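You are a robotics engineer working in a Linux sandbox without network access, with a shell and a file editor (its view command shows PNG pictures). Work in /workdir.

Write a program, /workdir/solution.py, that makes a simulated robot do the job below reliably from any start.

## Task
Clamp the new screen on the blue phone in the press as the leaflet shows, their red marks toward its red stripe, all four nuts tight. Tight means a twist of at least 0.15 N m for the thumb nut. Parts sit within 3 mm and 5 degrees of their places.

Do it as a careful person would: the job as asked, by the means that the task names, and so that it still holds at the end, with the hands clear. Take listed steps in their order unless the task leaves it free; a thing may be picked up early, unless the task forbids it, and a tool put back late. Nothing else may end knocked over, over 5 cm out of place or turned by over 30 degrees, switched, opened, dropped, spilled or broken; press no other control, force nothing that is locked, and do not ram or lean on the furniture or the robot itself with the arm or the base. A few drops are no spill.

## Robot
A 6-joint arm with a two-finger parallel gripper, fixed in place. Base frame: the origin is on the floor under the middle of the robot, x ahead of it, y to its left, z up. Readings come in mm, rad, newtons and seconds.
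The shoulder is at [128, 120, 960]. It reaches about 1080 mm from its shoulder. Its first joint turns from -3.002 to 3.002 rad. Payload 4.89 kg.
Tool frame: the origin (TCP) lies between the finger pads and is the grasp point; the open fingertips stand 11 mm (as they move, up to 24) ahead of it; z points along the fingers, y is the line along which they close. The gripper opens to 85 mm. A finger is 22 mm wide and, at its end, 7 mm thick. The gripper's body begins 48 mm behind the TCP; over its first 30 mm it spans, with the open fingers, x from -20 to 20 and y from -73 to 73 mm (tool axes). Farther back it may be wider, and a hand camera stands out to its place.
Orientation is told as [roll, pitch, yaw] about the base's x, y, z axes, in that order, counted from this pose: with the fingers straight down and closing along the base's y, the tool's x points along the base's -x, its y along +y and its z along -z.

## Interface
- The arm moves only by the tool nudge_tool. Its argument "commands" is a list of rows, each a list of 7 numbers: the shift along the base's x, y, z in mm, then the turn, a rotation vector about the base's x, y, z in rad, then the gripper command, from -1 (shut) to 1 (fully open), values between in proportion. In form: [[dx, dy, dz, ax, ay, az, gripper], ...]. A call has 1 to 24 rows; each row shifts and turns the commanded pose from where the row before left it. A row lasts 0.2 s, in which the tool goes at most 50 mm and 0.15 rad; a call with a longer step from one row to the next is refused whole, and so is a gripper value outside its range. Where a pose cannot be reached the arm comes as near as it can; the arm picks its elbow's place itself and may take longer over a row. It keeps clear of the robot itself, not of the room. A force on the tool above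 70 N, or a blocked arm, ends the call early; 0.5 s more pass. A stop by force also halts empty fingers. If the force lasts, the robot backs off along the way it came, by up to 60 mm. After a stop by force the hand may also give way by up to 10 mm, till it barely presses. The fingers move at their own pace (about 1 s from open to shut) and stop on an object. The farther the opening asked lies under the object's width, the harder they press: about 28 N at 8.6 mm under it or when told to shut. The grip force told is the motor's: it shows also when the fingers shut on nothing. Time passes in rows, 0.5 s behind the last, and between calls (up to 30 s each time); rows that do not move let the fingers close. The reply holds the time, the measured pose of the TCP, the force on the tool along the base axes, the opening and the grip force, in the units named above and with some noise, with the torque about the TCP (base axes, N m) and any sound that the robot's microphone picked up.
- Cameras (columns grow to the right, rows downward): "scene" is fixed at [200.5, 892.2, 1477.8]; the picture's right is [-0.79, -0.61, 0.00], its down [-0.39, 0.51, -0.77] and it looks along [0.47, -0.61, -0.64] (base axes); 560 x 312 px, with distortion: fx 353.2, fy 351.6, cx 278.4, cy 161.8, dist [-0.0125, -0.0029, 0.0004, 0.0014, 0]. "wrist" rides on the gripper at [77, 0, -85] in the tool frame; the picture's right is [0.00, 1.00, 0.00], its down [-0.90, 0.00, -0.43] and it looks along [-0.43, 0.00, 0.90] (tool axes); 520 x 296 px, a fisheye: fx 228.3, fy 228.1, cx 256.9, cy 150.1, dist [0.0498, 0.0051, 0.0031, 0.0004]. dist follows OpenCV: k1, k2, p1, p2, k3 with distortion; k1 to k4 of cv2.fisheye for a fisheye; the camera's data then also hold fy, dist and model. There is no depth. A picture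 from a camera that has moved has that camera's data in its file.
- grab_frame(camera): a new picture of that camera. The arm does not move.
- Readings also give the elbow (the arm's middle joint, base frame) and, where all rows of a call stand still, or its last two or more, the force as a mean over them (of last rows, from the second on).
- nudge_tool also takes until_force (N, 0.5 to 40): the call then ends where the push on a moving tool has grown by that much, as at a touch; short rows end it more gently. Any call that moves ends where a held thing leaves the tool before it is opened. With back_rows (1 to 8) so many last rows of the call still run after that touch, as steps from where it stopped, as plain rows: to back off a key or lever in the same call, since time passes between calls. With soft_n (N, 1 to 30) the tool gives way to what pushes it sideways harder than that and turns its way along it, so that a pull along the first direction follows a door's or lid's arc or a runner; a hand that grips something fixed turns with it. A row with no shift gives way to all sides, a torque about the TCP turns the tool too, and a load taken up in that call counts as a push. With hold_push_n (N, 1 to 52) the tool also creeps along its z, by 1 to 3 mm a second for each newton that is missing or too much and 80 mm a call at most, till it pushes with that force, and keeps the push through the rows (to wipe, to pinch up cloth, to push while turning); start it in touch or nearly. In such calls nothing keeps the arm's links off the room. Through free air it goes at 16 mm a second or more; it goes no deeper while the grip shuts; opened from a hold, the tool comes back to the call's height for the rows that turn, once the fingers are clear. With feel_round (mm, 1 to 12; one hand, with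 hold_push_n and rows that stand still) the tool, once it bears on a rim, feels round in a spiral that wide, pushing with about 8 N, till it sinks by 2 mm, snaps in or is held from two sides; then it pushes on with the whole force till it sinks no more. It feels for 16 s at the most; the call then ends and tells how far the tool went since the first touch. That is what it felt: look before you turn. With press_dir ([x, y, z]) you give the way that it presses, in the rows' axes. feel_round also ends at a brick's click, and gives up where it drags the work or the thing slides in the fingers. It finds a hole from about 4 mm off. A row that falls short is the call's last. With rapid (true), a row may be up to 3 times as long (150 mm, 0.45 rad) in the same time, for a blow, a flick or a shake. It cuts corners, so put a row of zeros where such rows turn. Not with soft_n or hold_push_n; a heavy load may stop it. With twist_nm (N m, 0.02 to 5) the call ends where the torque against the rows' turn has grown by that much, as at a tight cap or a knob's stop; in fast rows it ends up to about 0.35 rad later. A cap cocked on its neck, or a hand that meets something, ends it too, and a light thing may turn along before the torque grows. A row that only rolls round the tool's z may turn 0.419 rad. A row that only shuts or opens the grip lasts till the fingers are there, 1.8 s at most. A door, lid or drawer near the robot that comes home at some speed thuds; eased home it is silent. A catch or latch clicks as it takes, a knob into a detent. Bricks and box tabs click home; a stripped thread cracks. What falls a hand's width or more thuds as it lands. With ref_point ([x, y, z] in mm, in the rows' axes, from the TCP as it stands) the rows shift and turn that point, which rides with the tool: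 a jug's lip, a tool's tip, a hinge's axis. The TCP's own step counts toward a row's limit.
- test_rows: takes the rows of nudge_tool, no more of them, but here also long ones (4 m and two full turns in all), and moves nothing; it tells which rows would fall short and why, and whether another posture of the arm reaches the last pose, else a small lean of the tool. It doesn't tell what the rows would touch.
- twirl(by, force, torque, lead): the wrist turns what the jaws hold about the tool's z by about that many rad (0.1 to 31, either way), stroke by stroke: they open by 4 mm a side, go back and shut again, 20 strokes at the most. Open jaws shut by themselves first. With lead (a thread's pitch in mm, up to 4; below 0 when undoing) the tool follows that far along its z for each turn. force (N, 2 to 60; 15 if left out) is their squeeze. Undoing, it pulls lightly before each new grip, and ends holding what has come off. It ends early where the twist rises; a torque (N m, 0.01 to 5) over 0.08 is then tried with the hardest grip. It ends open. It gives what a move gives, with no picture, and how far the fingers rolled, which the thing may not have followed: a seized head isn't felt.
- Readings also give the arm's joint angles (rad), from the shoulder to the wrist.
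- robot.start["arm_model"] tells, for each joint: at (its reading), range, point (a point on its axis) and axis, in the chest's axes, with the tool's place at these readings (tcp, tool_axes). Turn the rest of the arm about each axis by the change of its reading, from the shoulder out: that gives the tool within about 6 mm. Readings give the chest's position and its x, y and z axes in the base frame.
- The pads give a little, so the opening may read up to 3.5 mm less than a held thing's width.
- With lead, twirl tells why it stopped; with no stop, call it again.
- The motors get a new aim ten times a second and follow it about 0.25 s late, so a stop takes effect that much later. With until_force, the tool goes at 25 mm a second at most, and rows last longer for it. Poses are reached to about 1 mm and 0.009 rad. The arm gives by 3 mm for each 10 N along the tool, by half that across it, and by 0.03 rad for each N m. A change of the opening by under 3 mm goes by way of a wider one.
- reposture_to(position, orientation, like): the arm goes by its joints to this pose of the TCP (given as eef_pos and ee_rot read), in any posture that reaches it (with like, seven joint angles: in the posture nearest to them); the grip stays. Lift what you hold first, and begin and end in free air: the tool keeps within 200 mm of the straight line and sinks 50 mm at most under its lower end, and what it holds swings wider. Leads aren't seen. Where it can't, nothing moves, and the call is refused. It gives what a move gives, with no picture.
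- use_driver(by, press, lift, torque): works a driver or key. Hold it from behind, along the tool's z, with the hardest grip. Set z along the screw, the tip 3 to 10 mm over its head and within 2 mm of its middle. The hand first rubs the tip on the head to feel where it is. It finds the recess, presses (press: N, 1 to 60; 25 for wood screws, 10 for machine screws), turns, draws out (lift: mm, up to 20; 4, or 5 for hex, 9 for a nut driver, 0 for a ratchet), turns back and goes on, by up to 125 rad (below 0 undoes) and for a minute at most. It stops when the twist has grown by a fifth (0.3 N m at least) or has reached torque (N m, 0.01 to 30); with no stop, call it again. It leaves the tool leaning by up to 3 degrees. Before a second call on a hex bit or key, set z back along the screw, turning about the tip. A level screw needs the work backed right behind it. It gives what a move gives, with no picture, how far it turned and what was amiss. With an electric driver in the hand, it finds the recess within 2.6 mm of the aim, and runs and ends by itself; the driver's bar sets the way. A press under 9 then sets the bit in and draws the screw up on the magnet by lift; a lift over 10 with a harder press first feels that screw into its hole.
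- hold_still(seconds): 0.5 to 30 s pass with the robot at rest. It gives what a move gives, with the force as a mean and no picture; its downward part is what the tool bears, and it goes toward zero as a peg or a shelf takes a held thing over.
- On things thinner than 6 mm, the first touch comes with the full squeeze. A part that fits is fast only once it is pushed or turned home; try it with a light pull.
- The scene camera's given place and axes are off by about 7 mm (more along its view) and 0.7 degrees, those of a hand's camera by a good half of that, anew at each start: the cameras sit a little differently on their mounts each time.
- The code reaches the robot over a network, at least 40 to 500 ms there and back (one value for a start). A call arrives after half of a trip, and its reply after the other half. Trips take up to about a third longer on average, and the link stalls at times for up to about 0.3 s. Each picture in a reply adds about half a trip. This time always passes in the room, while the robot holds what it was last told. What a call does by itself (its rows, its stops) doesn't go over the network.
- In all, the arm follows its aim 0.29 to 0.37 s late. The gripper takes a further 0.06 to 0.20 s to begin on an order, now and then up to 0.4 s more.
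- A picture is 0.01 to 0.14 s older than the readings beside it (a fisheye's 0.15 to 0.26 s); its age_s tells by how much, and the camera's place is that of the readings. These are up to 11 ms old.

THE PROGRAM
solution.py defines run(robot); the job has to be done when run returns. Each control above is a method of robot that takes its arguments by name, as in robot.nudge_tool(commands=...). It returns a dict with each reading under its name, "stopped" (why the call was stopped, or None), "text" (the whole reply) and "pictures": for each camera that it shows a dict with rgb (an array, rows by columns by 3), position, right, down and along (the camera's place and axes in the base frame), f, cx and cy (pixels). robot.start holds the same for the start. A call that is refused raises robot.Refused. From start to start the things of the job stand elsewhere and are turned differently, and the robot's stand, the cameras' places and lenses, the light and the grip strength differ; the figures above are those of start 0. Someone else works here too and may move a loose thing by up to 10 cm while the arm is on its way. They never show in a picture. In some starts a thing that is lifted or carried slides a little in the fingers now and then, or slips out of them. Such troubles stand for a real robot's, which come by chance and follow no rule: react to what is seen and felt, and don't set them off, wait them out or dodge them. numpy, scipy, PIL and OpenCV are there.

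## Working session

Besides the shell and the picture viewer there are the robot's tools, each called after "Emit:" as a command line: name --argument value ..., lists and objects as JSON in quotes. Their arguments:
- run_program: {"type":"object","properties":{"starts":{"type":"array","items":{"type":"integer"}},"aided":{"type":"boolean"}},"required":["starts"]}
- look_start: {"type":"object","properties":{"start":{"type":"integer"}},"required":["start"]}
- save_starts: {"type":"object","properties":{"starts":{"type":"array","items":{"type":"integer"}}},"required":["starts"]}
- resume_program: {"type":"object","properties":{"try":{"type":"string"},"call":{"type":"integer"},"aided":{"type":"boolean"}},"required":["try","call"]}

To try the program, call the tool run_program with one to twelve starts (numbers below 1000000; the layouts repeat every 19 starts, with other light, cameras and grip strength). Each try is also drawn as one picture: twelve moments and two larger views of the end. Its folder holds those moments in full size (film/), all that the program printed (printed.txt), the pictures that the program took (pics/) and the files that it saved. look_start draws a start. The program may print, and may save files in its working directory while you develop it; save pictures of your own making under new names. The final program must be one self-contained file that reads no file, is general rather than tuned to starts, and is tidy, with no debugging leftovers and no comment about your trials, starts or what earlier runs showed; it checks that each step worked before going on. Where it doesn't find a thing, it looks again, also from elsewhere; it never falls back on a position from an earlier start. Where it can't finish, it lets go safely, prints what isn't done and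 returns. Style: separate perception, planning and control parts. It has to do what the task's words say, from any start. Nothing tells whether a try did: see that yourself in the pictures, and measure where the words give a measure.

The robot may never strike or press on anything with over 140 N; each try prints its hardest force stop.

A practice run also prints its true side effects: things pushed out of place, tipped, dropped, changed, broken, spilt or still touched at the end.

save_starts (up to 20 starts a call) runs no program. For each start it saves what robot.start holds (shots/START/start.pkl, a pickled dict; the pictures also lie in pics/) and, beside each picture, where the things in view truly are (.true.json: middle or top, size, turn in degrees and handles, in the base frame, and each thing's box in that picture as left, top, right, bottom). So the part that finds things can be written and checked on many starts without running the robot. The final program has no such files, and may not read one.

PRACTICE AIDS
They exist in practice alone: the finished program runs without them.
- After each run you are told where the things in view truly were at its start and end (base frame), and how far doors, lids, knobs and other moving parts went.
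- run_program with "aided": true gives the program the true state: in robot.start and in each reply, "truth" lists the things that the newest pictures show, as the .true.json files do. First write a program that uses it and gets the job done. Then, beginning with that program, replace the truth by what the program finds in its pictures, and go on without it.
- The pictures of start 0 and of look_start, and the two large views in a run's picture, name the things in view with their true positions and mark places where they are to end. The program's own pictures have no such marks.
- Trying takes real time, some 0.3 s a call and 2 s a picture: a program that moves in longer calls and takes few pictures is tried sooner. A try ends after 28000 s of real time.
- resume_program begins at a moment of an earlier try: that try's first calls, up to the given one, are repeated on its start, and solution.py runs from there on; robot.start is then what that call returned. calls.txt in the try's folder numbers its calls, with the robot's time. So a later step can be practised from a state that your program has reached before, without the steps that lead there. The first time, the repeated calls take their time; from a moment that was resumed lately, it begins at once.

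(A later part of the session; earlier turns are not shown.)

```bash
cd /workdir && cat src/p_job.py src/m_arm.py
```

```text
# ======================================================================================
# Control: the job
# ======================================================================================

SQUEEZE = 14.0
SEATED = 2.5
SNUG, TIGHT = 0.07, 0.25
FIRST_TURN, ROUND_TURN, ROUNDS = 24.0, 5.0, 9
BENCH_GUESS = 750.0
MOST_TRIES = 36
# How far round a lost part's way it is searched for, and how many places are examined.
FALL_SEARCHES = ((110, 70), (600, 200))


class Job:
    """Mounts the parts in the leaflet's order and checks each step."""

    def __init__(self, robot):
        self.arm = Arm(robot)
        self.scene = self.planner = None
        self.held = self.held_width = None
        self.trail, self.tight = [], []

    # Looking

    def views_from(self, poses):
        """Pictures from these poses, or from as near to them as the arm gets."""
        views = []
        for pose in map(self.arm.reach.pulled_in, poses):
            with suppress(Setback):
                (self.travel if self.planner else self.arm.reach_to)(pose)
            views.append(self.arm.look())
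        return views

    def sightings(self):
        """Yields the press and the pad, roughly, with the views of them, as the arm looks from place after place."""
        height = max(self.arm.pose[2, 3], 1000)
        for lookout in (at_height(self.arm.pose, height), *(frame(480, y, height) for y in (-300, 100, 400))):
            self.arm.reach_to(self.arm.reach.pulled_in(lookout))
            for spotter in (self.arm.overview(), self.arm.look()):
                spot = spot_pad(spotter, BENCH_GUESS)
                if spot is not None:
                    views = self.views_from([frame(spot[0] - 150, spot[1] + y, height) for y in (-150, 0, 150)])
                    landmarks = find_press(views, spotter, spot)
                    if landmarks:
                        yield landmarks, views

    def measure_press(self):
        """Find the press and calibrate the hand camera on it. Returns its pose, with views of the whole bench."""
        for landmarks, views in self.sightings():
            press = landmarks[0]
            middle = place_of(press.pose)
            score, phone = best_match(PHONE, views, middle, 320)
            if score > 0.4:
                landmarks.append(Thing(PHONE, phone))
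            views += self.views_from(survey_poses(middle) + circling_poses(middle + [0, -50, 0]))
            mount = calibrate(views, landmarks)
            if press.support > FAIR_SUPPORT:
                self.arm.mount = mount
                return press.pose, views
        raise Setback("the press wasn't found")

    def survey(self):
        """Find the press, the leaflet and the parts."""
        press, views = self.measure_press()
        self.scene = Scene(press, find_leaflet(views, press))
        self.planner = Planner(self.scene, self.arm.reach)
        self.scene.find_laid_out(views)
        if any(map(self.scene.lacks, STEPS)):
            self.scene.find_laid_out(views + self.views_from(survey_poses(place_of(press), 1.2)))
        self.scene.note_layout(views)

    def take_stock(self, attempt):
        """Look over the bench again, from other sides at each attempt, and closely at what may be a fallen part."""
        scene, middle = self.scene, place_of(self.scene.press)
        self.trail.append(place_of(self.arm.pose))
        self.rise()
        poses = survey_poses(middle, (0, -1.2, 1.2)[attempt % 3]) + circling_poses(middle)[2:5]
        self.travel(poses[3])
        self.arm.set_opening(OPEN)
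        views = self.views_from(poses)
        scene.review(views)
        seats, suspects = scene.next_seats(), []
        for margin, count in FALL_SEARCHES if seats else ():
            for suspect in scene.fallen(seats, views, self.trail, margin, count)[:3]:
                if scene.lacks(seats) and not suspect.is_among(suspects):
                    suspects.append(suspect)
                    close = self.views_from(self.planner.close_poses(suspect))
                    scene.add(scene.fallen(seats, views + close, [place_of(suspect.middle)], 15, 0), seats)
        scene.find_laid_out(views)
        scene.weigh_suspects(suspects, seats)

    # Moving

    def rise(self):
        """Draw the hand up out of whatever it is near."""
        lift = self.scene.bench + 25 + HOVER - self.arm.pose[2, 3]
        self.arm.move(backed(self.arm.aim, max(lift, 5)), SLOW)

    def check_hold(self, slack=0.0):
        """Check by the gap, less what the pads give, that the part and nothing wider is between the fingers."""
        if self.held and not -4.5 < self.arm.gap - self.held_width < 1.5 + slack:
            name, self.held = self.held.kind.name, None
            self.arm.set_opening(self.held_width + PLAY)
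            raise Setback(f"the {name} isn't in the fingers")

    def travel(self, target):
        """Go over all that stands between the hand and the target."""
        arm = self.arm
        points, step = hand_points(round(arm.gap), round(max(arm.opening, arm.gap))), FAST
        if self.held:
            points, step = np.vstack([points, transform(self.held.pose, self.held.kind.outline)]), CAREFUL
        for leg in self.planner.route(arm.aim, target, points, step):
            stop = arm.follow(leg)
            self.check_hold()
            if stop:
                raise Setback(stop)

    def lower_round(self, hand):
        """Bring the open fingers down round a part. Their tips may come to touch what it lies on."""
        self.arm.reach_to(backed(hand, 28), CAREFUL)
        self.arm.reach_to(backed(hand, 7), SLOW, until_force=6)
        self.arm.settle(backed(hand, 7), within=0.7)
        self.arm.move(hand, CREEP, until_force=4)
        if self.arm.pose[2, 3] > hand[2, 3] + 5:
            raise Setback("the fingers came down on something")

    # Taking and placing

    def approach(self, thing, grasp):
        """Hover over a part and look at it again. Tells whether it still lies as the plan had it."""
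        planned = thing.pose
        self.arm.opening = grasp.width + PLAY
        self.travel(backed(planned @ grasp.hand, HOVER))
        seen = track(thing, self.arm.look())
        if seen.in_sight and seen.support > FAIR_SUPPORT:
            thing.pose = seen.pose
        elif seen.in_sight and seen.support < 0.7 * thing.support:
            self.planner.tried.append(planned @ grasp.hand)
            raise Setback(f"the {thing.kind.name} isn't where it was")
        return apart(thing.pose, planned) < 4

    def pick(self, thing, grasp):
        arm, hand = self.arm, thing.pose @ grasp.hand
        self.planner.tried.append(hand)
        self.lower_round(hand)
        arm.set_opening(grasp.width - SQUEEZE)
        self.scene.things.remove(thing)
        self.held = Thing(thing.kind, raised(grasp.in_hand, (inverse(arm.pose) @ hand)[2, 3]))
        self.held_width = grasp.width
        self.check_hold(grasp.slack)
        self.trail = [place_of(thing.pose)]
        stop = arm.move(raised(arm.aim, 16), SLOW, until_force=20)
        self.check_hold()
        if stop:
            self.let_go()
            raise Setback(f"the {thing.kind.name} doesn't come free")

    def inspect_held(self):
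        seen = find_in_hand(self.held.kind, self.arm.look(), self.held.pose)
        self.check_hold()
        if seen.support > FAIR_SUPPORT - 0.1:
            self.held = seen

    def hover_over(self, seat):
        """Carry the held part over its seat. Returns the hand pose that seats it, or None if there is none."""
        for _ in range(2):
            goal = self.planner.seating(self.held.pose, seat)[1]
            if goal is None:
                return None
            self.travel(raised(goal @ inverse(self.held.pose), seat.entry + 14))
            self.inspect_held()
            if self.planner.seating_cost(seat.kind, self.held.pose, goal) < IMPOSSIBLE:
                return goal @ inverse(self.held.pose)
        return None

    def slide_down(self, z, enough):
        """Lower the held part toward a height. Where a guide pushes it aside, go on straight down from there."""
        arm = self.arm
        for force in (4, 6, 6):
            before = arm.pose[2, 3]
            arm.move(at_height(arm.aim, z), CREEP, until_force=force)
            self.check_hold()
            if not enough < arm.pose[2, 3] < before - 1:
                return

    def insert(self, seat):
        """Lower the held part into its seat. Tells whether the way it is held allowed that."""
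        arm = self.arm
        for _ in range(3):
            hand = self.hover_over(seat)
            if hand is None:
                return False
            seated = hand[2, 3] + max(overhang(seat.kind, self.held.pose), 0) + SEATED
            arm.settle(raised(hand, seat.entry + 3))
            self.slide_down(hand[2, 3] - 3, seated + seat.rest)
            if arm.pose[2, 3] > seated:
                arm.feel_in(10)
                self.check_hold()
            if arm.pose[2, 3] < seated + seat.rest:
                return True
            arm.move(raised(hand, seat.entry + 14), SLOW)
            self.check_hold()
        raise Setback(f"the {seat.kind.name} doesn't go into its seat")

    def let_go(self):
        """Open the fingers and draw them up. Returns the part as it was left."""
        arm, held, self.held = self.arm, self.held, None
        thing = Thing(held.kind, arm.pose @ held.pose)
        arm.set_opening(self.held_width + PLAY)
        arm.move(backed(arm.aim, 20), SLOW)
        arm.move(backed(arm.aim, HOVER - 20), CAREFUL)
        return thing

    def put_aside(self):
        """Set the held part down in a free place, or else on whatever is under it. Returns it as it was left."""
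        hand = self.planner.putting_aside(self.held, self.held_width)
        if hand is None:
            hand = at_height(self.arm.aim, self.scene.bench)
        else:
            self.travel(raised(hand, 20))
        self.arm.move(raised(hand, -5), CREEP, until_force=3)
        return self.let_go()

    def drag(self, thing):
        """Draw a part that the fingers can't get round into the open."""
        stroke = self.planner.dragging(thing)
        if stroke:
            arm, (start, end) = self.arm, stroke
            self.planner.tried.append(end)
            arm.set_opening(0)
            self.travel(raised(start, HOVER))
            arm.move(raised(start, -4), CREEP, until_force=3)
            arm.move(raised(arm.aim, -1.5))
            arm.move(at_height(end, arm.aim[2, 3]), CREEP, until_force=15)

    def mount_one(self, seats):
        """Take a loose part and put it in one of the seats, or else aside."""
        kind, move = seats[0].kind, self.planner.next_move(seats)
        if not move:
            for thing in self.scene.loose(kind)[:1]:
                self.drag(thing)
            raise Setback(f"no {kind.name} can be taken")
        thing, grasp, seat = move
        if not self.approach(thing, grasp):
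            return
        self.pick(thing, grasp)
        if seat is None:
            self.put_aside()
            raise Setback(f"a stray {thing.kind.name} has been set down")
        if not self.insert(seat):
            self.scene.note_put_down(self.put_aside())
            return
        if kind is NUT:
            self.arm.twirl(FIRST_TURN, SNUG)
        self.let_go()
        self.confirm(seat)

    def confirm(self, seat):
        """Check that the part just let go shows in its seat."""
        view = self.arm.look()
        seen = track(Thing(seat.kind, self.scene.press @ seat.pose, seat=seat), view)
        clear = seen.in_sight and seen.support > seat.proof and has_colour(seen, [view])
        if not (clear and self.scene.sits_in(seen, seat)):
            raise Setback(f"the {seat.kind.name} doesn't show clearly in its seat")
        self.scene.mount(seat)
        self.planner.tried.clear()

    def assemble(self):
        """Go through the leaflet's steps. After a setback the bench is looked over again."""
        tries, setbacks, unsure = Counter(), 0, False
        while seats := self.scene.next_seats():
            tries[seats[0].kind] += 1
            if tries[seats[0].kind] > MOST_TRIES:
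                raise Setback(f"a {seats[0].kind.name} couldn't be mounted")
            try:
                if unsure:
                    self.recover(setbacks - 1)
                    unsure = False
                else:
                    self.mount_one(seats)
            except (Setback, self.arm.robot.Refused) as setback:
                print(f"Looking again: {setback}")
                setbacks, unsure = setbacks + 1, True

    def recover(self, attempt):
        if self.held:
            self.put_aside()
        self.take_stock(attempt)

    # The nuts

    def turn_nut(self, seat):
        """Turn a mounted nut a little further. Tells whether it was tight already."""
        in_hand = grasps_of(NUT)[0].in_hand
        hand = self.scene.press @ seat.pose @ inverse(in_hand)
        self.arm.opening = NUT.size[1] + PLAY
        try:
            self.travel(raised(hand, 28))
            self.lower_round(hand)
        except Setback as setback:
            print(f"Leaving a thumb nut for the next round: {setback}")
            self.rise()
            return False
        rolled, tight = self.arm.twirl(ROUND_TURN, TIGHT)
        self.arm.move(raised(self.arm.aim, 28), SLOW)
        return tight and rolled < 1

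    def tighten(self):
        """Turn the nuts down crosswise, a little at a time so that the bars stay level, till none turns further."""
        for _ in range(ROUNDS):
            self.tight = [seat for seat in STEPS[-1] if self.turn_nut(seat)]
            if len(self.tight) == len(STEPS[-1]):
                return
        raise Setback("the thumb nuts don't get tight")

    # The whole

    def do(self):
        self.survey()
        self.assemble()
        self.tighten()

    def withdraw(self):
        if self.held:
            self.put_aside()
        if self.planner:
            self.rise()
            self.travel(survey_poses(place_of(self.scene.press))[3])

    def undone(self):
        vacant = [seat for seats in STEPS for seat in (self.scene.vacant(seats) if self.scene else seats)]
        tasks = Counter([f"{seat.kind.name} to mount" for seat in vacant]
                        + ["thumb nut to tighten" for seat in STEPS[-1] if seat not in self.tight])
        return [f"{count} x {task}" for task, count in tasks.items()]


def run(robot):
    job = Job(robot)
    for stage in (job.do, job.withdraw):
        try:
            stage()
        except (Setback, robot.Refused) as setback:
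            print(f"Stopped: {setback}")
    undone = job.undone()
    print("Not done: " + ", ".join(undone) if undone else "The screen is clamped and all four nuts are tight.")


# ======================================================================================
# Control: the arm
# ======================================================================================

FAST, CAREFUL, SLOW, CREEP = 40.0, 20.0, 6.0, 2.0
ROWS_PER_CALL = 24


class Setback(Exception):
    """A step didn't work."""


class Arm:
    """Moves to absolute poses through the robot's relative rows, and takes pictures."""

    def __init__(self, robot):
        self.robot, self.reach = robot, Reach(robot.start)
        self.reading = robot.start
        self.aim = self.pose
        self.opening = OPEN
        self.mount = np.zeros(6)

    @property
    def pose(self):
        roll, pitch, yaw = self.reading["ee_rot"]
        return frame(*self.reading["eef_pos"], yaw, pitch, roll)

    @property
    def gap(self):
        return self.reading["finger_gap"]

    def follow(self, poses, **options):
        """Go through the poses, one a row. Returns why the move was stopped, or None."""
        grip = float(np.clip(2 * self.opening / OPEN - 1, -1, 1))
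        for first in range(0, len(poses), ROWS_PER_CALL):
            ends = poses[first:first + ROWS_PER_CALL]
            rows = [[*map(float, place_of(end) - place_of(start)), *map(float, turn_between(start, end)), grip]
                    for start, end in zip([self.aim] + ends, ends)]
            self.reading = self.robot.nudge_tool(commands=rows, **options)
            stop = self.reading["stopped"] or next((key for key in self.reading if "out of reach" in key), None)
            self.aim = self.pose if stop else ends[-1]
            if stop:
                return stop
        return None

    def move(self, target, step=FAST, **options):
        """Go straight to the target. Returns why the move was stopped, or None."""
        return self.follow(self.reach.between(self.aim, target, step)[1:], **options)

    def reach_to(self, target, step=FAST, **options):
        """Go straight to the target through free air."""
        stop = self.move(target, step, **options)
        if stop:
            raise Setback(stop)

    def settle(self, target, within=0.45, tries=7):
        """Go to the target and correct what the joints' play leaves."""
        self.reach_to(target, SLOW)
        for _ in range(tries):
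            miss = place_of(target) - place_of(self.pose)
            turn = turn_between(self.pose, target)
            if np.linalg.norm(miss[:2]) < within and abs(miss[2]) < 0.6 and np.abs(turn).max() < 0.006:
                break
            self.aim = at_place(twist(np.r_[0, 0, 0, -0.7 * turn]) @ target, place_of(target) - 0.7 * miss)
            self.reach_to(target)

    def set_opening(self, opening):
        self.opening = opening
        self.follow([self.aim])

    def feel_in(self, push):
        """Bear down and feel round until the held part sinks into its guides."""
        if not self.follow([self.aim] * 4, hold_push_n=push, feel_round=3, press_dir=[0, 0, -1]):
            self.stay()

    def stay(self):
        """Make the measured pose the commanded one; a feel that runs out leaves the two apart."""
        with suppress(self.robot.Refused):
            self.reading = self.robot.reposture_to(position=self.reading["eef_pos"], orientation=self.reading["ee_rot"],
                                                   like=self.reading["joint angles"])
        self.aim = self.pose

    def twirl(self, angle, torque):
        """Turn a nut by up to this angle. Tells how far it went and whether its twist rose to the torque."""
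        rolled, stop = 0.0, None
        for _ in range(3):
            self.reading = self.robot.twirl(by=angle - rolled, torque=torque, lead=np.sign(angle) * THREAD_PITCH)
            self.aim, self.opening = self.pose, self.gap
            rolled, stop = rolled + self.reading["fingers rolled"], self.reading["stopped"]
            if stop or abs(rolled) > abs(angle) - 1:
                break
        return rolled, "rose to the torque" in (stop or "")

    def look(self):
        self.reading = self.robot.hold_still(seconds=0.5)
        if np.linalg.norm(place_of(self.aim) - place_of(self.pose)) > 3:
            self.aim = self.pose
        view = View(self.robot.grab_frame(camera="wrist")["pictures"]["wrist"], self.pose, self.gap)
        view.set_mount(self.mount)
        return view

    def overview(self):
        return View(self.robot.grab_frame(camera="scene")["pictures"]["scene"])
```

```bash
cd /workdir && cat src/g_plan.py
```

```text
# ======================================================================================
# Planning
# ======================================================================================

PLAY = 8.0
PITCHES = (0, 7, -7, 13, -13, 19, -19, 25, -25, 31, -31)
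HOVER = 45.0
LEAST_CLEARANCE = 1.2
GOOD_CLEARANCE = 6.0
TRAVEL_CLEARANCE = 10.0
TURNING_ROOM = 125.0
PUT_ASIDE_COST = 150.0
RETRY_COST = 60.0
IMPOSSIBLE = 1e4
# How far the hand can lean close to the bench, in degrees; at negative pitches the camera comes down.
LEAST_PITCH, MOST_PITCH, MOST_ROLL = -33, 54, 45
RESCUE_PITCHES = (0, 11, -11, 22, -22, 33, -33, 44, 54)
# How far the fingertips reach past the points that they pinch, and the cost of so small a hold.
BITES = ((9, 0), (6, 5), (4, 20), (2.5, 40))
TOUCH_DOWN = 4.0
DRAG = 30.0
# Pitches of the shut fingers, in degrees, and where along the hand's x their tips then press.
DRAG_CONTACTS = ((0, 0), (0, 9), (0, -9), (25, 11), (-25, -11), (45, 11))


class Reach:
    """Which hand poses the arm reaches, from the lengths of its links."""

    def __init__(self, start):
        model = start["arm_model"]
        base, shoulder, _, elbow, wrist, bend, flange = np.array(model["point"])
        lateral = np.array(model["axis"][1])
        self.base = base + start["chest position"]
        self.length = sum(np.linalg.norm(np.cross(link, lateral)) for link in (elbow - shoulder, wrist - elbow))
        self.offset = (bend - base) @ lateral
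        self.wrist_link = (bend - flange) @ model["axis"][5]
        self.hand_length = (model["tcp"] - bend) @ model["axis"][6]
        self.wrist_range = model["range"][6][1]

    def wrist_centre(self, hand):
        return transform(hand, (0, 0, self.hand_length)) - self.base

    def bearing(self, hand):
        """The angle of the first joint."""
        centre = self.wrist_centre(hand)
        return np.arctan2(centre[1], centre[0]) - np.arcsin(self.offset / np.linalg.norm(centre[:2]))

    def wound_yaw(self, hand):
        """The hand's yaw, counted the way that the last joint has to turn."""
        return self.bearing(hand) + wrap(yaw_of(hand) - self.bearing(hand))

    def covers(self, hand):
        """Whether the arm gets there with its forearm's end well above the hand."""
        bearing = self.bearing(hand)
        lateral = np.array([-np.sin(bearing), np.cos(bearing), 0])
        outward = np.cross(lateral, hand[:3, 2])
        outward /= np.linalg.norm(outward)
        forearm_end = self.wrist_centre(hand) - self.offset * lateral - self.wrist_link * outward
        return (np.linalg.norm(forearm_end) < self.length - 12 and forearm_end[2] + self.base[2] > hand[2, 3] + 100
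                and abs(wrap(yaw_of(hand) - bearing)) < self.wrist_range - 0.15)

    def pulled_in(self, hand):
        """The pose, moved toward the robot as far as is needed to reach it."""
        inward = (self.base - place_of(hand)) * [1, 1, 0]
        poses = (frame(*share * inward) @ hand for share in np.arange(0, 0.5, 0.01))
        return next((pose for pose in poses if self.covers(pose)), hand)

    def between(self, start, end, step, turn_step=0.12):
        """Evenly spaced poses from one pose to another."""
        ends = np.array([[*place_of(pose), self.wound_yaw(pose),
                          *Rotation.from_matrix(pose[:3, :3]).as_euler("xyz")[1::-1]] for pose in (start, end)])
        change = ends[1] - ends[0]
        count = int(np.ceil(max(np.linalg.norm(change[:3]) / step, np.abs(change[3:]).sum() / turn_step, 1)))
        return [frame(*values) for values in np.linspace(*ends, count + 1)]


def walls(scene):
    """Blocks that the hand has to go round: the leaflet, and the wall behind it with its sill."""
    width, height = LEAFLET_SIZE
    leaning = scene.leaflet @ frame(pitch=LEAFLET_LEAN) @ frame(100, width / 2 - 4, -80)
    return [Block(leaning, (200, 2 * width, height + 85)),
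            *(Block(scene.leaflet @ frame(depth + 100, 0, z), (200, 2000, 1000)) for depth, z in BACK_ROOM)]


def obstacles(scene, without=None):
    return walls(scene) + scene.clutter(without)


@lru_cache
def hand_points(*gaps):
    """Points that outline the hand with its fingers at each of these gaps."""
    points = np.vstack([fill_in(solid, 4) for gap in gaps for solid in finger_solids(gap)]
                       + [fill_in(solid, 10) for solid in UPPER_HAND + [PALM]])
    return points[np.unique(np.round(points / 3), axis=0, return_index=True)[1]]


def clearance(hand, points, blocks, enough=25.0):
    """The least distance from points that ride with the hand to the blocks."""
    points = transform(hand, points)
    least = enough
    for block in blocks:
        if block.distances(place_of(hand)) < 140 + max(block.top - hand[2, 3], 0):
            low = points[points[:, 2] < block.top + least]
            least = block.distances(low).min(initial=least)
    return least


def above(blocks, z):
    return [block for block in blocks if block.top > z + 1]


def clearance_cost(hand, width, underside, blocks):
    """The cost of closing or opening the fingers round a part here; what lies under the part doesn't count."""
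    room = GOOD_CLEARANCE
    for back in (0, HOVER):
        room = clearance(backed(hand, back), hand_points(width, width + PLAY), above(blocks, underside + back), room)
        if room < LEAST_CLEARANCE:
            return IMPOSSIBLE
    return 3 * (GOOD_CLEARANCE - room)


def yaw_cost(hand):
    """The camera does best on the robot's side."""
    return 1.5 * abs(yaw_of(hand))


@dataclass
class Grasp:
    """The hand's pose in a part's frame, and the part's pose in the hand once the pads have squared it."""
    hand: np.ndarray
    in_hand: np.ndarray
    width: float
    cost: float

    @property
    def slack(self):
        """How much wider the part may seem until it has swung square."""
        return 15 * np.linalg.norm(turn_between(self.hand, inverse(self.in_hand)))


def overhang(kind, in_hand):
    """How far the fingertips reach below a held part."""
    half = kind.size[1] / 2
    tips = box((-11, 11), (-half - 7, half + 7), (-fingertip(2 * half),))
    return -transform(inverse(in_hand), tips)[:, 2].min()


def closing_turns(kind):
    """The turns about a part's z at which the fingers close across its width."""
    count = {STOP: 4, WASHER: 24, NUT: 24}.get(kind, 2)
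    return np.arange(count) * FULL_TURN / count


@lru_cache
def grasps_of(kind):
    """All the ways to hold an upright part of a kind, the plainest first."""
    width, grasps = kind.size[1], []
    choices = itertools.product(closing_turns(kind), kind.tips, kind.shifts, PITCHES, kind.rolls)
    for turn, tip, shift, pitch, roll in choices:
        cost = abs(pitch) + 4 * abs(roll) + abs(shift) + 3 * (tip - kind.tips[0])
        pitch, roll = np.radians([pitch, roll])
        if kind is STOP:
            shift += STOP_HOLE * (np.cos(turn) + np.sin(turn))
        height = tip + 11 * abs(np.sin(pitch)) + ((width + PLAY) / 2 + 7) * abs(np.sin(roll))
        at_tips = frame(yaw=turn) @ frame(shift, 0, height, 0, pitch)
        sunk = frame(z=fingertip(width) - width / 2 * abs(np.sin(roll)))
        hand = at_tips @ frame(roll=roll) @ frame(z=fingertip(width))
        grasps.append(Grasp(hand, inverse(at_tips @ sunk), width, cost))
    return sorted(grasps, key=lambda grasp: grasp.cost)


def righting(in_hand):
    """The hand's attitude that holds a part most nearly upright, of those that it can take close to the bench."""
    pitch, roll = np.meshgrid(np.arange(LEAST_PITCH, MOST_PITCH + 1), np.arange(-MOST_ROLL, MOST_ROLL + 1))
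    possible = np.hypot(pitch / np.where(pitch < 0, LEAST_PITCH, MOST_PITCH), roll / MOST_ROLL) <= 1
    pitch, roll = np.radians(pitch[possible]), np.radians(roll[possible])
    best = np.argmax(np.c_[-np.sin(pitch), np.cos(pitch) * np.sin(roll), np.cos(pitch) * np.cos(roll)] @ in_hand[:3, 2])
    return frame(pitch=pitch[best], roll=roll[best])


def pinches(kind):
    """Yields the lines along which a part can be pinched: direction, length and the middles of parallel lines."""
    length, width, height = kind.size
    core = {STOP: (STOP_HOLE, STOP_HOLE, 8), NUT: (0, 0, 11)}.get(kind, (0, 0, height / 2))
    along = np.arange(-48, 49, 12) if length > OPEN else [0]
    across = (0, 20, -20) if width > 40 else [0]
    for turn in closing_turns(kind)[::1 if kind.period else 2]:
        direction = frame(yaw=turn)[:3, 1]
        yield direction, width, box(along, [0], [0]) + core - (direction @ core) * direction
    for sign in (1, -1):
        yield np.array([0, 0, sign]), height, box(along, across, [height / 2]) + (*core[:2], 0)


def rescue_grasps(thing):
    """Ways to take a part however it lies, those first that hold it best and let the hand set it most upright."""
    grasps = []
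    for direction, width, middles in pinches(thing.kind):
        line = thing.pose[:3, :3] @ direction
        yaw, slope = np.arctan2(-line[0], line[1]), np.degrees(np.arcsin(np.clip(line[2], -1, 1)))
        rolls = {np.sign(slope) * max(abs(slope) - askew, 0) for askew in (0, 3, 10, 20, 30)}
        for roll, pitch in itertools.product([roll for roll in rolls if abs(roll) <= MOST_ROLL], RESCUE_PITCHES):
            lean = frame(pitch=np.radians(pitch))
            square, turned = (inverse(thing.pose) @ frame(yaw=yaw, roll=np.radians(angle)) @ lean
                              for angle in (slope, roll))
            askew = abs(slope - roll)
            tilt_left = np.degrees(tilt_of(righting(inverse(square)) @ inverse(square)))
            attitude_cost = 1.5 * askew + 0.4 * (abs(pitch) + abs(slope)) + max(tilt_left - 10, 0)
            for middle, slide, (bite, risk) in itertools.product(middles, (0, 7, -7), BITES):
                depth = frame(slide, 0, fingertip(width) - bite)
                hand = at_place(turned, middle) @ raised(depth, -width / 2 * np.sin(np.radians(askew)))
                cost = attitude_cost + risk + abs(slide) + 0.4 * abs(middle[0])
                grasps.append(Grasp(hand, inverse(at_place(square, middle) @ depth), width, cost))
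    return sorted(grasps, key=lambda grasp: grasp.cost)


def alike_poses(kind, pose):
    """The poses in which a part looks just as in this one."""
    return [pose @ frame(yaw=turn) for turn in np.arange(0, FULL_TURN - 0.01, kind.period or FULL_TURN / 12)]


class Planner:
    """Chooses parts, grasps, places to let go and ways between them."""

    def __init__(self, scene, reach):
        self.scene, self.reach = scene, reach
        self.tried = []

    def visit_cost(self, hand, width, underside, blocks):
        """The cost of coming down to a hand pose round a part."""
        if not (self.reach.covers(hand) and self.reach.covers(backed(hand, HOVER + 15))):
            return IMPOSSIBLE
        return clearance_cost(hand, width, underside, blocks) + yaw_cost(hand)

    def retry_cost(self, hand, kind):
        """The cost of closing the fingers where they have closed before, or just as before elsewhere on the part."""
        cost = 0.0
        for other in self.tried:
            distance = np.linalg.norm(transform(hand - other, (0, 0, -20)))
            if distance < 7 and abs(hand[:3, 1] @ other[:3, 1]) > 0.94:
                cost += RETRY_COST
            elif distance < kind.size[0] and hand[:3, 2] @ other[:3, 2] > 0.9993:
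                cost += RETRY_COST / 2
        return cost

    def seating_cost(self, kind, in_hand, goal, blocks=None):
        """The cost of bringing a held part to a pose in the press. A nut has to be held on the hand's axis."""
        if kind is NUT and (tilt_of(in_hand) > 0.07 or np.linalg.norm(in_hand[:2, 3]) > 1.6):
            return IMPOSSIBLE
        return self.visit_cost(goal @ inverse(in_hand), kind.size[1], goal[2, 3], blocks or obstacles(self.scene))

    def seating(self, in_hand, seat, blocks=None):
        """The least cost of putting a held part in its seat, with the part's pose there."""
        def least_cost(goal):
            return yaw_cost(goal @ inverse(in_hand))

        best = IMPOSSIBLE, None
        for goal in sorted(alike_poses(seat.kind, self.scene.press @ seat.pose), key=least_cost):
            if least_cost(goal) < best[0]:
                cost = self.seating_cost(seat.kind, in_hand, goal, blocks)
                best = (cost, goal) if cost < best[0] else best
        return best

    def best_grasps(self, thing, seats):
        """For each seat the cheapest grasp with its cost, which includes setting the part down once on the way."""
        blocks = obstacles(self.scene, without=thing)
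        best = [(IMPOSSIBLE, None)] * len(seats)
        for grasp in grasps_of(thing.kind):
            if grasp.cost >= max(entry[0] for entry in best):
                break
            hand = thing.pose @ grasp.hand
            picking = grasp.cost + self.retry_cost(hand, thing.kind)
            picking += self.visit_cost(hand, grasp.width, thing.pose[2, 3], blocks)
            for index, seat in enumerate(seats):
                if picking < best[index][0]:
                    cost = picking + min(self.seating(grasp.in_hand, seat, blocks)[0], PUT_ASIDE_COST)
                    if cost < best[index][0]:
                        best[index] = cost, grasp
        return best

    def mounting_move(self, things, seats):
        """The upright part that is easiest to mount, with its grasp and its seat, or None."""
        options = [self.best_grasps(thing, seats) for thing in things]
        pairs = zip(*linear_sum_assignment([[entry[0] for entry in row] for row in options]))
        row, column = min(pairs, key=lambda pair: options[pair[0]][pair[1]][0])
        grasp = options[row][column][1]
        return grasp and (things[row], grasp, seats[column])

    def rescuing_move(self, thing):
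        """The part with a grasp that takes it from where it has fallen, and no seat; or None."""
        blocks, least, best = obstacles(self.scene, without=thing), IMPOSSIBLE, None
        for grasp in rescue_grasps(thing):
            if grasp.cost >= least:
                break
            hand = thing.pose @ grasp.hand
            cost = grasp.cost + self.retry_cost(hand, thing.kind)
            if cost < least:
                cost += self.visit_cost(backed(hand, TOUCH_DOWN), grasp.width, -np.inf, blocks)
            if (cost < least and clearance(hand, hand_points(grasp.width + 20), [thing.block]) > 0
                    and clearance(hand, hand_points(grasp.width), self.scene.risers) > 0):
                least, best = cost, grasp
        return best and (thing, best, None)

    def next_move(self, seats):
        """The part to take next with its grasp and its seat, or None. Parts that are in the way come first."""
        for seat in seats:
            if upper := self.scene.topmost_over(seat.kind, self.scene.press @ seat.pose):
                return None if upper.kind is NUT else self.rescuing_move(upper)
        things = self.scene.loose(seats[0].kind)
        odd = [thing for thing in things if not thing.upright]
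        for group in (odd, list(filter(self.scene.is_on_press, things)), things):
            upright = [thing for thing in group if thing.upright]
            rescues = filter(None, map(self.rescuing_move, group))
            if move := (upright and self.mounting_move(upright, seats)) or next(rescues, None):
                return move
        return None

    def dragging(self, thing):
        """The hand poses between which shut fingers, pressed on a part, draw it into the open; or None."""
        body = transform(thing.pose, thing.kind.body)
        blocks = above(obstacles(self.scene, without=thing), body[:, 2].min() + 1)
        top, turns = place_of(raised(thing.middle, thing.kind.size[2] / 2)), np.radians(np.arange(-180, 180, 30))

        def is_free(hand):
            return self.visit_cost(hand, 0, -np.inf, blocks) < IMPOSSIBLE

        hands = list(filter(is_free, (frame(*top, yaw, np.radians(pitch)) @ frame(-contact, 0, fingertip(0))
                                      for pitch, contact in DRAG_CONTACTS for yaw in sorted(turns, key=abs))))
        options = []
        for way in (DRAG * frame(yaw=turn)[:3, 0] for turn in turns):
            rooms = [clearance(frame(*share * way), body, blocks) for share in np.linspace(0, 1, 5)]
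            hand = next((hand for hand in hands if all(is_free(frame(*share * way) @ hand) for share in (0.5, 1))), None)
            if hand is not None and min(rooms) > min(rooms[0], 0) - 1:
                end = frame(*way) @ hand
                cost = self.retry_cost(end, thing.kind) + 0.2 * apart(end, self.scene.press) - sum(rooms)
                options.append((cost, (hand, end)))
        return min(options, key=lambda option: option[0], default=(0, None))[1]

    def free_places(self, kind, on_risers):
        """Poses where a part can lie: on risers for parts of its size, then among the parts' places on the bench."""
        scene = self.scene
        risers = scene.riser_places(kind) if on_risers else []
        on_bench = np.array([home.pose[:2, 3] for home in scene.homes if home.pose[2, 3] < scene.bench + 6]
                            + [scene.press[:2, 3]], np.float32)
        area = cv2.convexHull(on_bench)
        grid = level_grid(on_bench.min(0), on_bench.max(0), scene.bench, 10)
        spots = [frame(*point, yaw) for point in grid.reshape(-1, 3)
                 if cv2.pointPolygonTest(area, point[:2].tolist(), True) > 0 for yaw in (0, np.pi / 2)]
        middle = scene.press @ frame(-120, -110)
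        return sorted(risers, key=lambda pose: pose[0, 3]) + sorted(spots, key=lambda pose: apart(pose, middle))

    def putting_aside(self, held, width):
        """The hand pose that sets a held part down, as upright as it can, where it can be taken afresh; or None."""
        kind, blocks = held.kind, obstacles(self.scene)
        lying = righting(held.pose) @ held.pose
        lying = kind.laid(frame(yaw=-yaw_of(lying)) @ lying)
        places = self.free_places(kind, on_risers=tilt_of(lying) < 0.2)
        for room, place in itertools.product((22, 14, 7), places):
            if clearance(place, kind.outline, above(blocks, place[2, 3])) > room:
                turns = [place, place @ frame(yaw=np.pi)] if kind.period else alike_poses(kind, place)
                hands = [pose @ lying @ inverse(held.pose) for pose in turns]
                costs = [self.visit_cost(hand, width, place[2, 3], blocks) for hand in hands]
                if min(costs) < IMPOSSIBLE and self.reach.covers(frame(*place_of(place) + (0, 0, 80))):
                    return hands[np.argmin(costs)]
        return None

    def close_poses(self, thing):
        """Hand poses for a close look at a thing."""
        blocks = obstacles(self.scene)
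        poses = map(self.reach.pulled_in, circling_poses(place_of(thing.middle), 90)[::2])
        return [pose for pose in poses if clearance(pose, hand_points(OPEN), blocks) > TRAVEL_CLEARANCE]

    def headroom(self, pose, points):
        """How far the hand has to rise from a pose to be clear of the press and the parts."""
        blocks = self.scene.clutter()
        return next((lift for lift in range(0, 150, 6) if clearance(
            raised(pose, lift), points, blocks, TRAVEL_CLEARANCE) >= TRAVEL_CLEARANCE), 150)

    def hop(self, start, end, points, step):
        """Three legs of poses: up from the start, over all that lies between, and down to the end."""
        poses = self.reach.between(start, end, step)
        needs = np.array([self.headroom(pose, points) for pose in poses])
        index = np.arange(len(poses))
        lifts = (needs - 12 * np.maximum(np.abs(index[:, None] - index) - 1, 0)).max(1)
        lifts = np.minimum(np.maximum.accumulate(lifts), np.maximum.accumulate(lifts[::-1])[::-1])
        poses = [raised(pose, lift) for pose, lift in zip(poses, lifts)]
        return [self.reach.between(start, poses[0], step), poses, self.reach.between(poses[-1], end, step)]

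    def drawn_back(self, pose, points):
        """Two stations from a pose to where the hand is free to turn: back from the leaflet, then upright."""
        leaflet = self.scene.leaflet
        depth = max(place_of(inverse(leaflet) @ pose)[0] + TURNING_ROOM, 0)
        back = frame(*-depth * leaflet[:3, 0]) @ pose
        stations = [raised(pose, self.headroom(pose, points)) for pose in (back, frame(*place_of(back), yaw_of(back)))]
        return [stations[0], self.reach.pulled_in(stations[1])]

    def route(self, start, end, points, step):
        """The legs of a way for the hand, whose outline the points give."""
        legs, blocks = self.hop(start, end, points, step), walls(self.scene)
        if not all(self.reach.covers(pose) and clearance(pose, points, blocks) > TRAVEL_CLEARANCE for pose in legs[1]):
            stations = [start, *self.drawn_back(start, points), *self.drawn_back(end, points)[::-1], end]
            legs = [leg for pair in zip(stations, stations[1:]) for leg in self.hop(*pair, points, step)]
        return [leg[1:] for leg in legs if not np.allclose(leg[0], leg[-1], atol=0.012)]


def survey_poses(middle, yaw=0.0):
    """Hand poses from which the camera sees the whole work area round a point."""
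    spots = [(-100, 230), (10, 170), (10, 0), (-110, 40), (-110, -140), (20, -150), (60, -300), (-100, -310)]
    return [frame(middle[0] + x, middle[1] + y, middle[2] + 190, yaw) for x, y in spots]


def circling_poses(middle, distance=120):
    """Hand poses from which the camera sees a point closely from many sides."""
    sides = [(-90, 0, 0), (-90, -25, 0), (0, 0, 25), (0, 0, 0), (0, 0, -25), (90, -25, 0), (90, 0, 0), (150, 0, 0)]
    return [frame(*middle, 0, pitch, roll) @ frame(yaw=yaw) @ frame(25, 0, distance)
            for yaw, pitch, roll in np.radians(sides)]
```

```bash
cd /workdir && cat src/b_parts.py src/e_scene.py
```

```text
RED = ((1, -0.5, -0.5),)
BRIGHT = ((0.4, 0.4, 0.2),)
RED_ONLY = ((1, 0, 0),)
YELLOW = ((0.5, 0.5, -1),)
BRASS = ((0.5, 0.5, -1), (0.12, 0.12, 0.12))
ANY_COLOUR = ((0.6, 0, 0), (0, 0.6, 0), (0, 0, 0.6))

FULL_TURN = 2 * np.pi
SLAB = rectangle(130, 58, corner=4)
SLAB_PATCH = rectangle(60, 20)
SLAB_SHIFTS = (0, 6, -6, 12, -12, -25)
RED_MARK = rectangle(7.5, 32, 59)
STOP_HOLE = -6.0
STOP_FIN = np.array([(x, y, z) for y in (-0.5, 13) for x, z in ((1, 16), (-1, 16), (-0.3, 19), (-2, 19))])
SLAB_LEANS = ((15, 0), *itertools.product((0, 15, -15), (30, 60)))
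MARKED_LEANS = (*SLAB_LEANS, *((-pitch, -roll) for pitch, roll in SLAB_LEANS))

# A corner stop's hole is in its (-x, -y) corner and its notch opens toward (+x, +y).
STOP = Kind("corner stop", (26, 26, 19), FULL_TURN, [
    Edge(box((-13, 1), (-13, 13), (0, 16.2)), RED, 1),
    Edge(box((-13, 13), (-13, 1), (0, 16.2)), RED, 1),
    Edge(STOP_FIN, RED, 1),
    Edge(STOP_FIN[:, [1, 0, 2]], RED, 1),
    *hole(rectangle(6.5, 6.5, STOP_HOLE, STOP_HOLE), 16.2, RED_ONLY)],
    [(is_orange, prism([(-8, 6), (6, -8), (-5, 4), (4, -5)], 16))],
    tips=(3, 8, 13), shifts=(0, 4, -4), rolls=(0, 7, -7),
    rests=((0, 0), (0, 180), (0, 165), (-15, 180), (90, 0), (-90, 0), (0, 90), (0, -90), (45, -90)),
    leans=((40, 0), (-40, 0), (0, 40), (0, -40)))
# The phone and the screen have their red marks toward +x.
PHONE = Kind("blue phone", (130, 58, 8), FULL_TURN, [
    printed(RED_MARK, 8, RED, 1),
    printed(rectangle(122, 50), 8, BRIGHT, 1),
    printed(rectangle(63, 45, -6.4), 8, BRIGHT, -1),
    printed(rectangle(15.4, 16.2, -49.3), 8, RED, 1),
    printed(rectangle(20, 27, 40.1, 8), 8, RED, 1)],
    [(is_blue, box((-30, 0, 30), (-27.3, 27.3), (8,)))], tips=(0,), shifts=SLAB_SHIFTS, leans=MARKED_LEANS)
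SCREEN = Kind("new screen", (130, 58, 2), FULL_TURN, [
    printed(RED_MARK, 2, RED, 1),
    Edge(prism(SLAB, 0, 2), ANY_COLOUR)],
    [(is_grey, box((-49, 40), (2, 5), (2,))), (is_orange, box((59,), (-9, 0, 9), (2,)))],
    tips=(-3.5,), shifts=SLAB_SHIFTS, leans=MARKED_LEANS)
PAD = Kind("rubber pad", (130, 58, 5), np.pi, [Edge(prism(SLAB, 0, 5), YELLOW, 1)],
           [(is_yellow, prism(SLAB_PATCH, 5))], tips=(-2,), shifts=SLAB_SHIFTS, leans=SLAB_LEANS)
PLATE = Kind("pressure plate", (130, 58, 8), np.pi, [
    printed(SLAB, 7.7, ANY_COLOUR, 0),
    Edge(prism(SLAB, 0.3, 7.7), ANY_COLOUR)],
    [(is_grey, prism(SLAB_PATCH, 8))], tips=(0,), shifts=SLAB_SHIFTS, leans=SLAB_LEANS)
BAR = Kind("clamp bar", (116, 20, 9), np.pi, [
    printed(rectangle(116, 19.8), 9, BRIGHT, 0),
    Edge(prism(rectangle(116, 19.8), 0, 9), BRIGHT),
    *hole(circle(7, 48, sides=12), 9, BRIGHT),
    *hole(circle(7, -48, sides=12), 9, BRIGHT)],
    [(is_grey, prism(rectangle(60, 6), 9))],
    tips=(0,), shifts=(0, 12, -12, 25, -25), rolls=(0, 4, -4, 7, -7, 10, -10),
    rests=((0, 0), (0, 90)), leans=((20, 0), (20, 90), (0, 45), (20, 45), (-20, 45)))
WASHER = Kind("washer", (18, 18, 4), 0, [
    Edge(prism(circle(18), 0.6, 3.8), ANY_COLOUR),
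    *hole(circle(6.7, sides=12), 3.8, RED_ONLY)],
    [(is_grey, prism(circle(12.5, sides=6), 4))], tips=(-1.5,), rests=((0, 0), (0, 90)), leans=((0, 30), (0, 60)))
NUT = Kind("thumb nut", (26, 26, 16), 0, [
    Edge(np.vstack([prism(circle(25.2), 6, 15), prism(circle(23.6), 16)]), BRASS),
    Edge(prism(circle(14), 0, 6), BRASS),
    *hole(circle(6.2, sides=12), 16, RED_ONLY)],
    [(is_brass, prism(circle(16, sides=6), 16))], tips=(5, 9, 13), shifts=(0, 4, -4),
    rests=((0, 0), (0, 47), (0, 90), (0, 180)), leans=((0, 135),))

# The press's frame lies in the middle of its top face, with x toward the red stripe.
PRESS = Kind("press", (200, 130, 12), FULL_TURN, [
    printed(rectangle(9, 44, 90.5), 0, RED, 1),
    Edge(prism(rectangle(199.8, 129.7, corner=6), -0.2), BRIGHT)],
    [(is_orange, prism(rectangle(3, 30, 90.5), 0))])
PEGS = [frame(-72.4, -36.4), frame(72.4, -36.4, 0, np.pi / 2),
        frame(72.4, 36.4, 0, np.pi), frame(-72.4, 36.4, 0, -np.pi / 2)]
PEG_SIZE = (6, 6, 10)
STUDS = [(30, 48), (-30, -48), (30, -48), (-30, 48)]
STUD_SIZE = (6, 6, 42)
THREAD_PITCH = 1.0

# The flat parts and the washers are laid out on two mats, each on risers as high as the press.
MAT_HEIGHT = 4.0
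SLAB_MAT, SLAB_RISER, SLAB_RISER_PLACES = (266, 176, MAT_HEIGHT), (14, 40, 12), (37.5, -37.5)
WASHER_MAT, WASHER_RISER = (184, 36, MAT_HEIGHT), (11, 20, 12)

# The leaflet's frame lies in the middle of its foot, with x toward its back.
LEAFLET_SIZE = (420.0, 297.0)
LEAFLET_LEAN = np.radians(20)
# How far behind the leaflet's foot the hand may go, and from which height over the bench on.
BACK_ROOM = ((148, 0), (96, 190))

STEPS = [
    [Seat(STOP, peg @ frame(-STOP_HOLE, -STOP_HOLE), 10) for peg in PEGS],
    [Seat(PHONE, frame(), 19, proof=0.85)],
    [Seat(SCREEN, frame(z=8), 11, proof=0.85)],
    [Seat(PAD, frame(z=10), 9, proof=0.85)],
    [Seat(PLATE, frame(z=15), 4, proof=0.85)],
    [Seat(BAR, frame(x, 0, 23, np.pi / 2), 19) for x in (30, -30)],
    [Seat(WASHER, frame(x, y, 32), 10) for x, y in STUDS],
    [Seat(NUT, frame(x, y, 36), 6, rest=4.5) for x, y in STUDS]]


WORK_AREA = (280, 350)
FALL_HEIGHTS = np.array([0, 4, 12, 20, 28, 36, 44, 52])


def floor_block(pose, size):
    """A block that stands on a pose and goes on deep under it."""
    return Block(raised(pose, -100), np.add(size, (0, 0, 100)))


def lies_over(thing, kind, pose):
    """Whether a thing lies over a part of another kind at a pose."""
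    x, y, z = place_of(inverse(pose) @ thing.middle)
    return thing.kind is not kind and abs(x) < kind.size[0] / 2 and abs(y) < kind.size[1] / 2 and z > kind.size[2]


class Scene:
    """What is known of the bench: the press, the leaflet, the mats and the parts."""

    def __init__(self, press, leaflet):
        self.press, self.leaflet = press, leaflet
        self.bench = press[2, 3] - PRESS.size[2]
        foot = at_height(press, self.bench)
        self.floors = [floor_block(foot, (3000, 3000, 0)), floor_block(foot, PRESS.size)]
        self.things, self.suspects = [], []
        self.homes, self.risers, self.first_views = [], [], []

    def levels(self, pose):
        """The heights at which a part can lie here: on what is under it, or on risers as high as the press."""
        under = [floor.top for floor in self.floors if floor.distances(place_of(at_height(pose, floor.top))) < 0.1]
        return {round(max(under, default=self.bench), 2), round(self.press[2, 3], 2)}

    def clutter(self, without=None):
        """Blocks for the bench, the mats, the press and the parts. Mounted parts fill the room under them."""
        return [*self.floors, *self.risers,
                *(Block(self.press @ peg, PEG_SIZE) for peg in PEGS),
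                *(Block(self.press @ frame(x, y), STUD_SIZE) for x, y in STUDS),
                *(floor_block(thing.pose, thing.kind.size) if thing.seat else thing.block
                  for thing in self.things if thing is not without)]

    def loose(self, kind):
        return [thing for thing in self.things if thing.kind is kind and thing.seat is None]

    def vacant(self, seats):
        return [seat for seat in seats if all(thing.seat is not seat for thing in self.things)]

    def next_seats(self):
        """The vacant seats of the leaflet's first step that isn't done."""
        return next(filter(None, map(self.vacant, STEPS)), [])

    def lacks(self, seats):
        """Whether fewer loose parts are known than these seats still need."""
        return len(self.loose(seats[0].kind)) < len(self.vacant(seats))

    def sits_in(self, thing, seat, within=2.1):
        miss = inverse(self.press @ seat.pose) @ thing.pose
        miss = raised(miss, -np.clip(miss[2, 3], 0, seat.rest))
        askew = abs(wrap(yaw_of(miss), thing.kind.period)) if thing.kind.period else 0.0
        return np.abs(place_of(miss)).max() < within and max(askew, tilt_of(miss)) < 0.085

    def topmost_over(self, kind, pose):
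        """The part that has to go first if others lie over one of a kind at a pose, or None."""
        upper = next((thing for thing in self.things if lies_over(thing, kind, pose)), None)
        return upper and (self.topmost_over(upper.kind, upper.pose) or upper)

    def is_on_press(self, thing):
        return (np.abs(place_of(inverse(self.press) @ thing.middle)[:2]) < np.array(PRESS.size[:2]) / 2).all()

    def is_taken(self, thing):
        """Whether the leaflets, or a known part with the same outline, are in a thing's place."""
        behind, aside, _ = place_of(inverse(self.leaflet) @ thing.middle)
        alike = [other for other in self.things
                 if other.kind is thing.kind or other.seat is None and other.kind.size[:2] == thing.kind.size[:2]]
        return (behind > 0 and -0.5 < aside / LEAFLET_SIZE[0] < 1.5
                or any(apart(other.middle, thing.middle) < thing.kind.size[1] / 2 for other in alike))

    def contacts(self, thing):
        """How many known things a thing touches."""
        points = transform(thing.pose, thing.kind.outline)
        return sum(block.distances(points).min() < 3 for block in self.clutter())

    def merit(self, thing):
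        """A pose that needs a prop is less likely than one at rest on a level, the more so if no prop is known."""
        return thing.support - (0 if thing.resting else 0.08 if self.contacts(thing) > 1 else 0.16)

    def could_hold(self, thing):
        """Whether a thing could lie so: in a free place, neither in the air nor sunk into what is under it."""
        body = transform(thing.pose, thing.kind.body)
        return not (self.is_taken(thing) or not (thing.resting or self.contacts(thing))
                    or any(floor.distances(body).min() < -3 for floor in self.floors)
                    or any(other.block.distances(place_of(thing.middle)) < -0.7 for other in self.things))

    def mount(self, seat):
        self.things.append(Thing(seat.kind, self.press @ seat.pose, seat=seat))

    def note_put_down(self, thing):
        """Add a part that the hand has set down; it settles level."""
        z = min(self.levels(thing.pose), key=lambda level: abs(level - thing.pose[2, 3]))
        self.things.append(Thing(thing.kind, frame(*thing.pose[:2, 3], z, yaw_of(thing.pose)), support=1.0))

    def examine(self, kind, pose, views, levels=None, least=FAIR_SUPPORT):
        """The part that the views show near a pose, or None."""
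        near = best_views(views, pose)
        thing = near and max(measure(kind, pose, near, levels or self.levels), key=self.merit)
        return thing if thing and thing.support > least and has_colour(thing, near) else None

    def is_mirage(self, thing):
        """Whether a match rests on edges of one direction alone, or on a pattern that was there from the first."""
        if thing.least_support < min(POOR_SUPPORT, 0.8 * thing.support):
            return True
        at_home = any(apart(home.middle, thing.middle) < (home.kind.size[1] + thing.kind.size[1]) / 2
                      for home in self.homes)
        return not (thing.resting or at_home) and bool(self.examine(thing.kind, thing.pose, self.first_views))

    def candidates(self, seats, views, area, heights, attitudes, count):
        """The things that may be one more part for these seats, the likeliest first.

        They are looked for within the area's corners, at these heights over the bench and in these
        attitudes, and about so many places are examined. Small parts match more easily by chance.
        """
        if not self.lacks(seats):
            return []
        kind, found = seats[0].kind, []
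        least = POOR_SUPPORT if kind.size[0] > OPEN else FAIR_SUPPORT
        matcher = Matcher(kind, views, *np.clip(area, self.press[:2, 3] - WORK_AREA, self.press[:2, 3] + WORK_AREA))
        for angles in attitudes:
            poses = (pose for _, pose in matcher.likely_poses(self.bench + heights, angles, least=0.25)
                     if not self.is_taken(Thing(kind, pose)))
            found += [self.examine(kind, pose, views, least=least)
                      for pose in itertools.islice(poses, max(count // len(attitudes), 6))]
        found = [thing for thing in found if thing and self.could_hold(thing) and not self.is_mirage(thing)]
        found.sort(key=self.merit, reverse=True)
        return [thing for index, thing in enumerate(found)
                if all(apart(thing.middle, other.middle) > kind.size[1] / 2 for other in found[:index])]

    def add(self, things, seats):
        for thing in things:
            if self.lacks(seats) and thing.support > GOOD_SUPPORT and self.could_hold(thing):
                self.things.append(thing)

    def weigh_suspects(self, suspects, seats):
        """Take a faint match for a part that is still missing if the survey before showed it too, from other sides."""
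        again = [thing for thing in suspects if thing.is_among(self.suspects) and self.could_hold(thing)]
        if again and self.lacks(seats):
            self.things.append(max(again, key=lambda thing: thing.least_support))
        self.suspects = [thing for thing in suspects if not self.is_taken(thing)]

    def fallen(self, seats, views, places, margin, count):
        """Candidates for a part that may have fallen anyhow within a margin round some places."""
        kind, places = seats[0].kind, np.array(places)[:, :2]
        highest = max(PRESS.size[2] + seats[0].pose[2, 3] + seats[0].entry, 30)
        return self.candidates(seats, views, (places.min(0) - margin, places.max(0) + margin),
                               FALL_HEIGHTS[FALL_HEIGHTS < highest], kind.rests + kind.leans, count)

    def find_laid_out(self, views):
        """Find the parts that lie level on the bench or on risers."""
        for seats in STEPS:
            usual_first = (0, PRESS.size[2]) if seats[0].kind in (STOP, BAR, NUT) else (PRESS.size[2], 0)
            for height in usual_first:
                things = self.candidates(seats, views, ([-np.inf], [np.inf]), np.array([height]), [(0, 0)], 12)
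                self.add([thing for thing in things if thing.upright], seats)

    def riser_places(self, kind):
        """The poses in which parts with this kind's outline lay on risers at first."""
        return [home.pose for home in self.homes
                if home.kind.size[:2] == kind.size[:2] and abs(home.pose[2, 3] - self.press[2, 3]) < 3]

    def note_layout(self, views):
        """Remember how the bench looked and where the parts lay at first, and so where the mats and risers are."""
        self.first_views, self.homes = views, [replace(thing) for thing in self.things]
        slabs, washers = ([at_height(pose, self.bench) for pose in self.riser_places(kind)] for kind in (PAD, WASHER))
        if len(washers) > 1:
            row = place_of(washers[0]) - place_of(max(washers, key=lambda pose: apart(pose, washers[0])))
            washers = [frame(*place_of(pose), np.arctan2(row[1], row[0])) for pose in washers]
        self.risers = ([Block(pose @ frame(x), SLAB_RISER) for pose in slabs for x in SLAB_RISER_PLACES]
                       + [Block(pose, WASHER_RISER) for pose in washers])
        for poses, size in ((slabs, SLAB_MAT), (washers, WASHER_MAT)):
            if len(poses) > 2:
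                places = transform(inverse(poses[0]), [place_of(pose) for pose in poses])
                self.floors.append(floor_block(poses[0] @ frame(*(places.min(0) + places.max(0)) / 2), size))

    def at_seat(self, seat, views):
        """The part that shows in or near its seat, or None."""
        goal = self.press @ seat.pose
        return self.examine(seat.kind, goal, views, lambda _: {goal[2, 3], goal[2, 3] + seat.rest})

    def review_seats(self, views):
        """Note the parts that have left their seats, and those that have got into the present step's.

        A mounted part that doesn't show is taken to be hidden, unless the part under it has gone.
        The stops are half hidden and held by their pegs.
        """
        for thing in [thing for thing in self.things if thing.kind is not STOP]:
            seen = self.at_seat(thing.seat, views)
            if seen and not self.sits_in(seen, thing.seat, within=3):
                self.things[self.things.index(thing)] = seen
            elif not seen and any(lies_over(thing, seat.kind, self.press @ seat.pose) for seat in self.next_seats()):
                self.things.remove(thing)
        for seat in self.next_seats():
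            seen = self.at_seat(seat, views)
            if seen and self.sits_in(seen, seat):
                self.mount(seat)

    def review(self, views):
        """Look afresh at the seats, and keep those loose parts that still rest in their places."""
        known = [thing for thing in self.things if thing.seat is None and thing.upright]
        self.things = [thing for thing in self.things if thing.seat is not None]
        self.review_seats(views)
        for thing in known:
            seen = self.examine(thing.kind, thing.pose, views)
            if seen and seen.upright and seen.support > GOOD_SUPPORT and self.could_hold(seen):
                self.things.append(seen)
```

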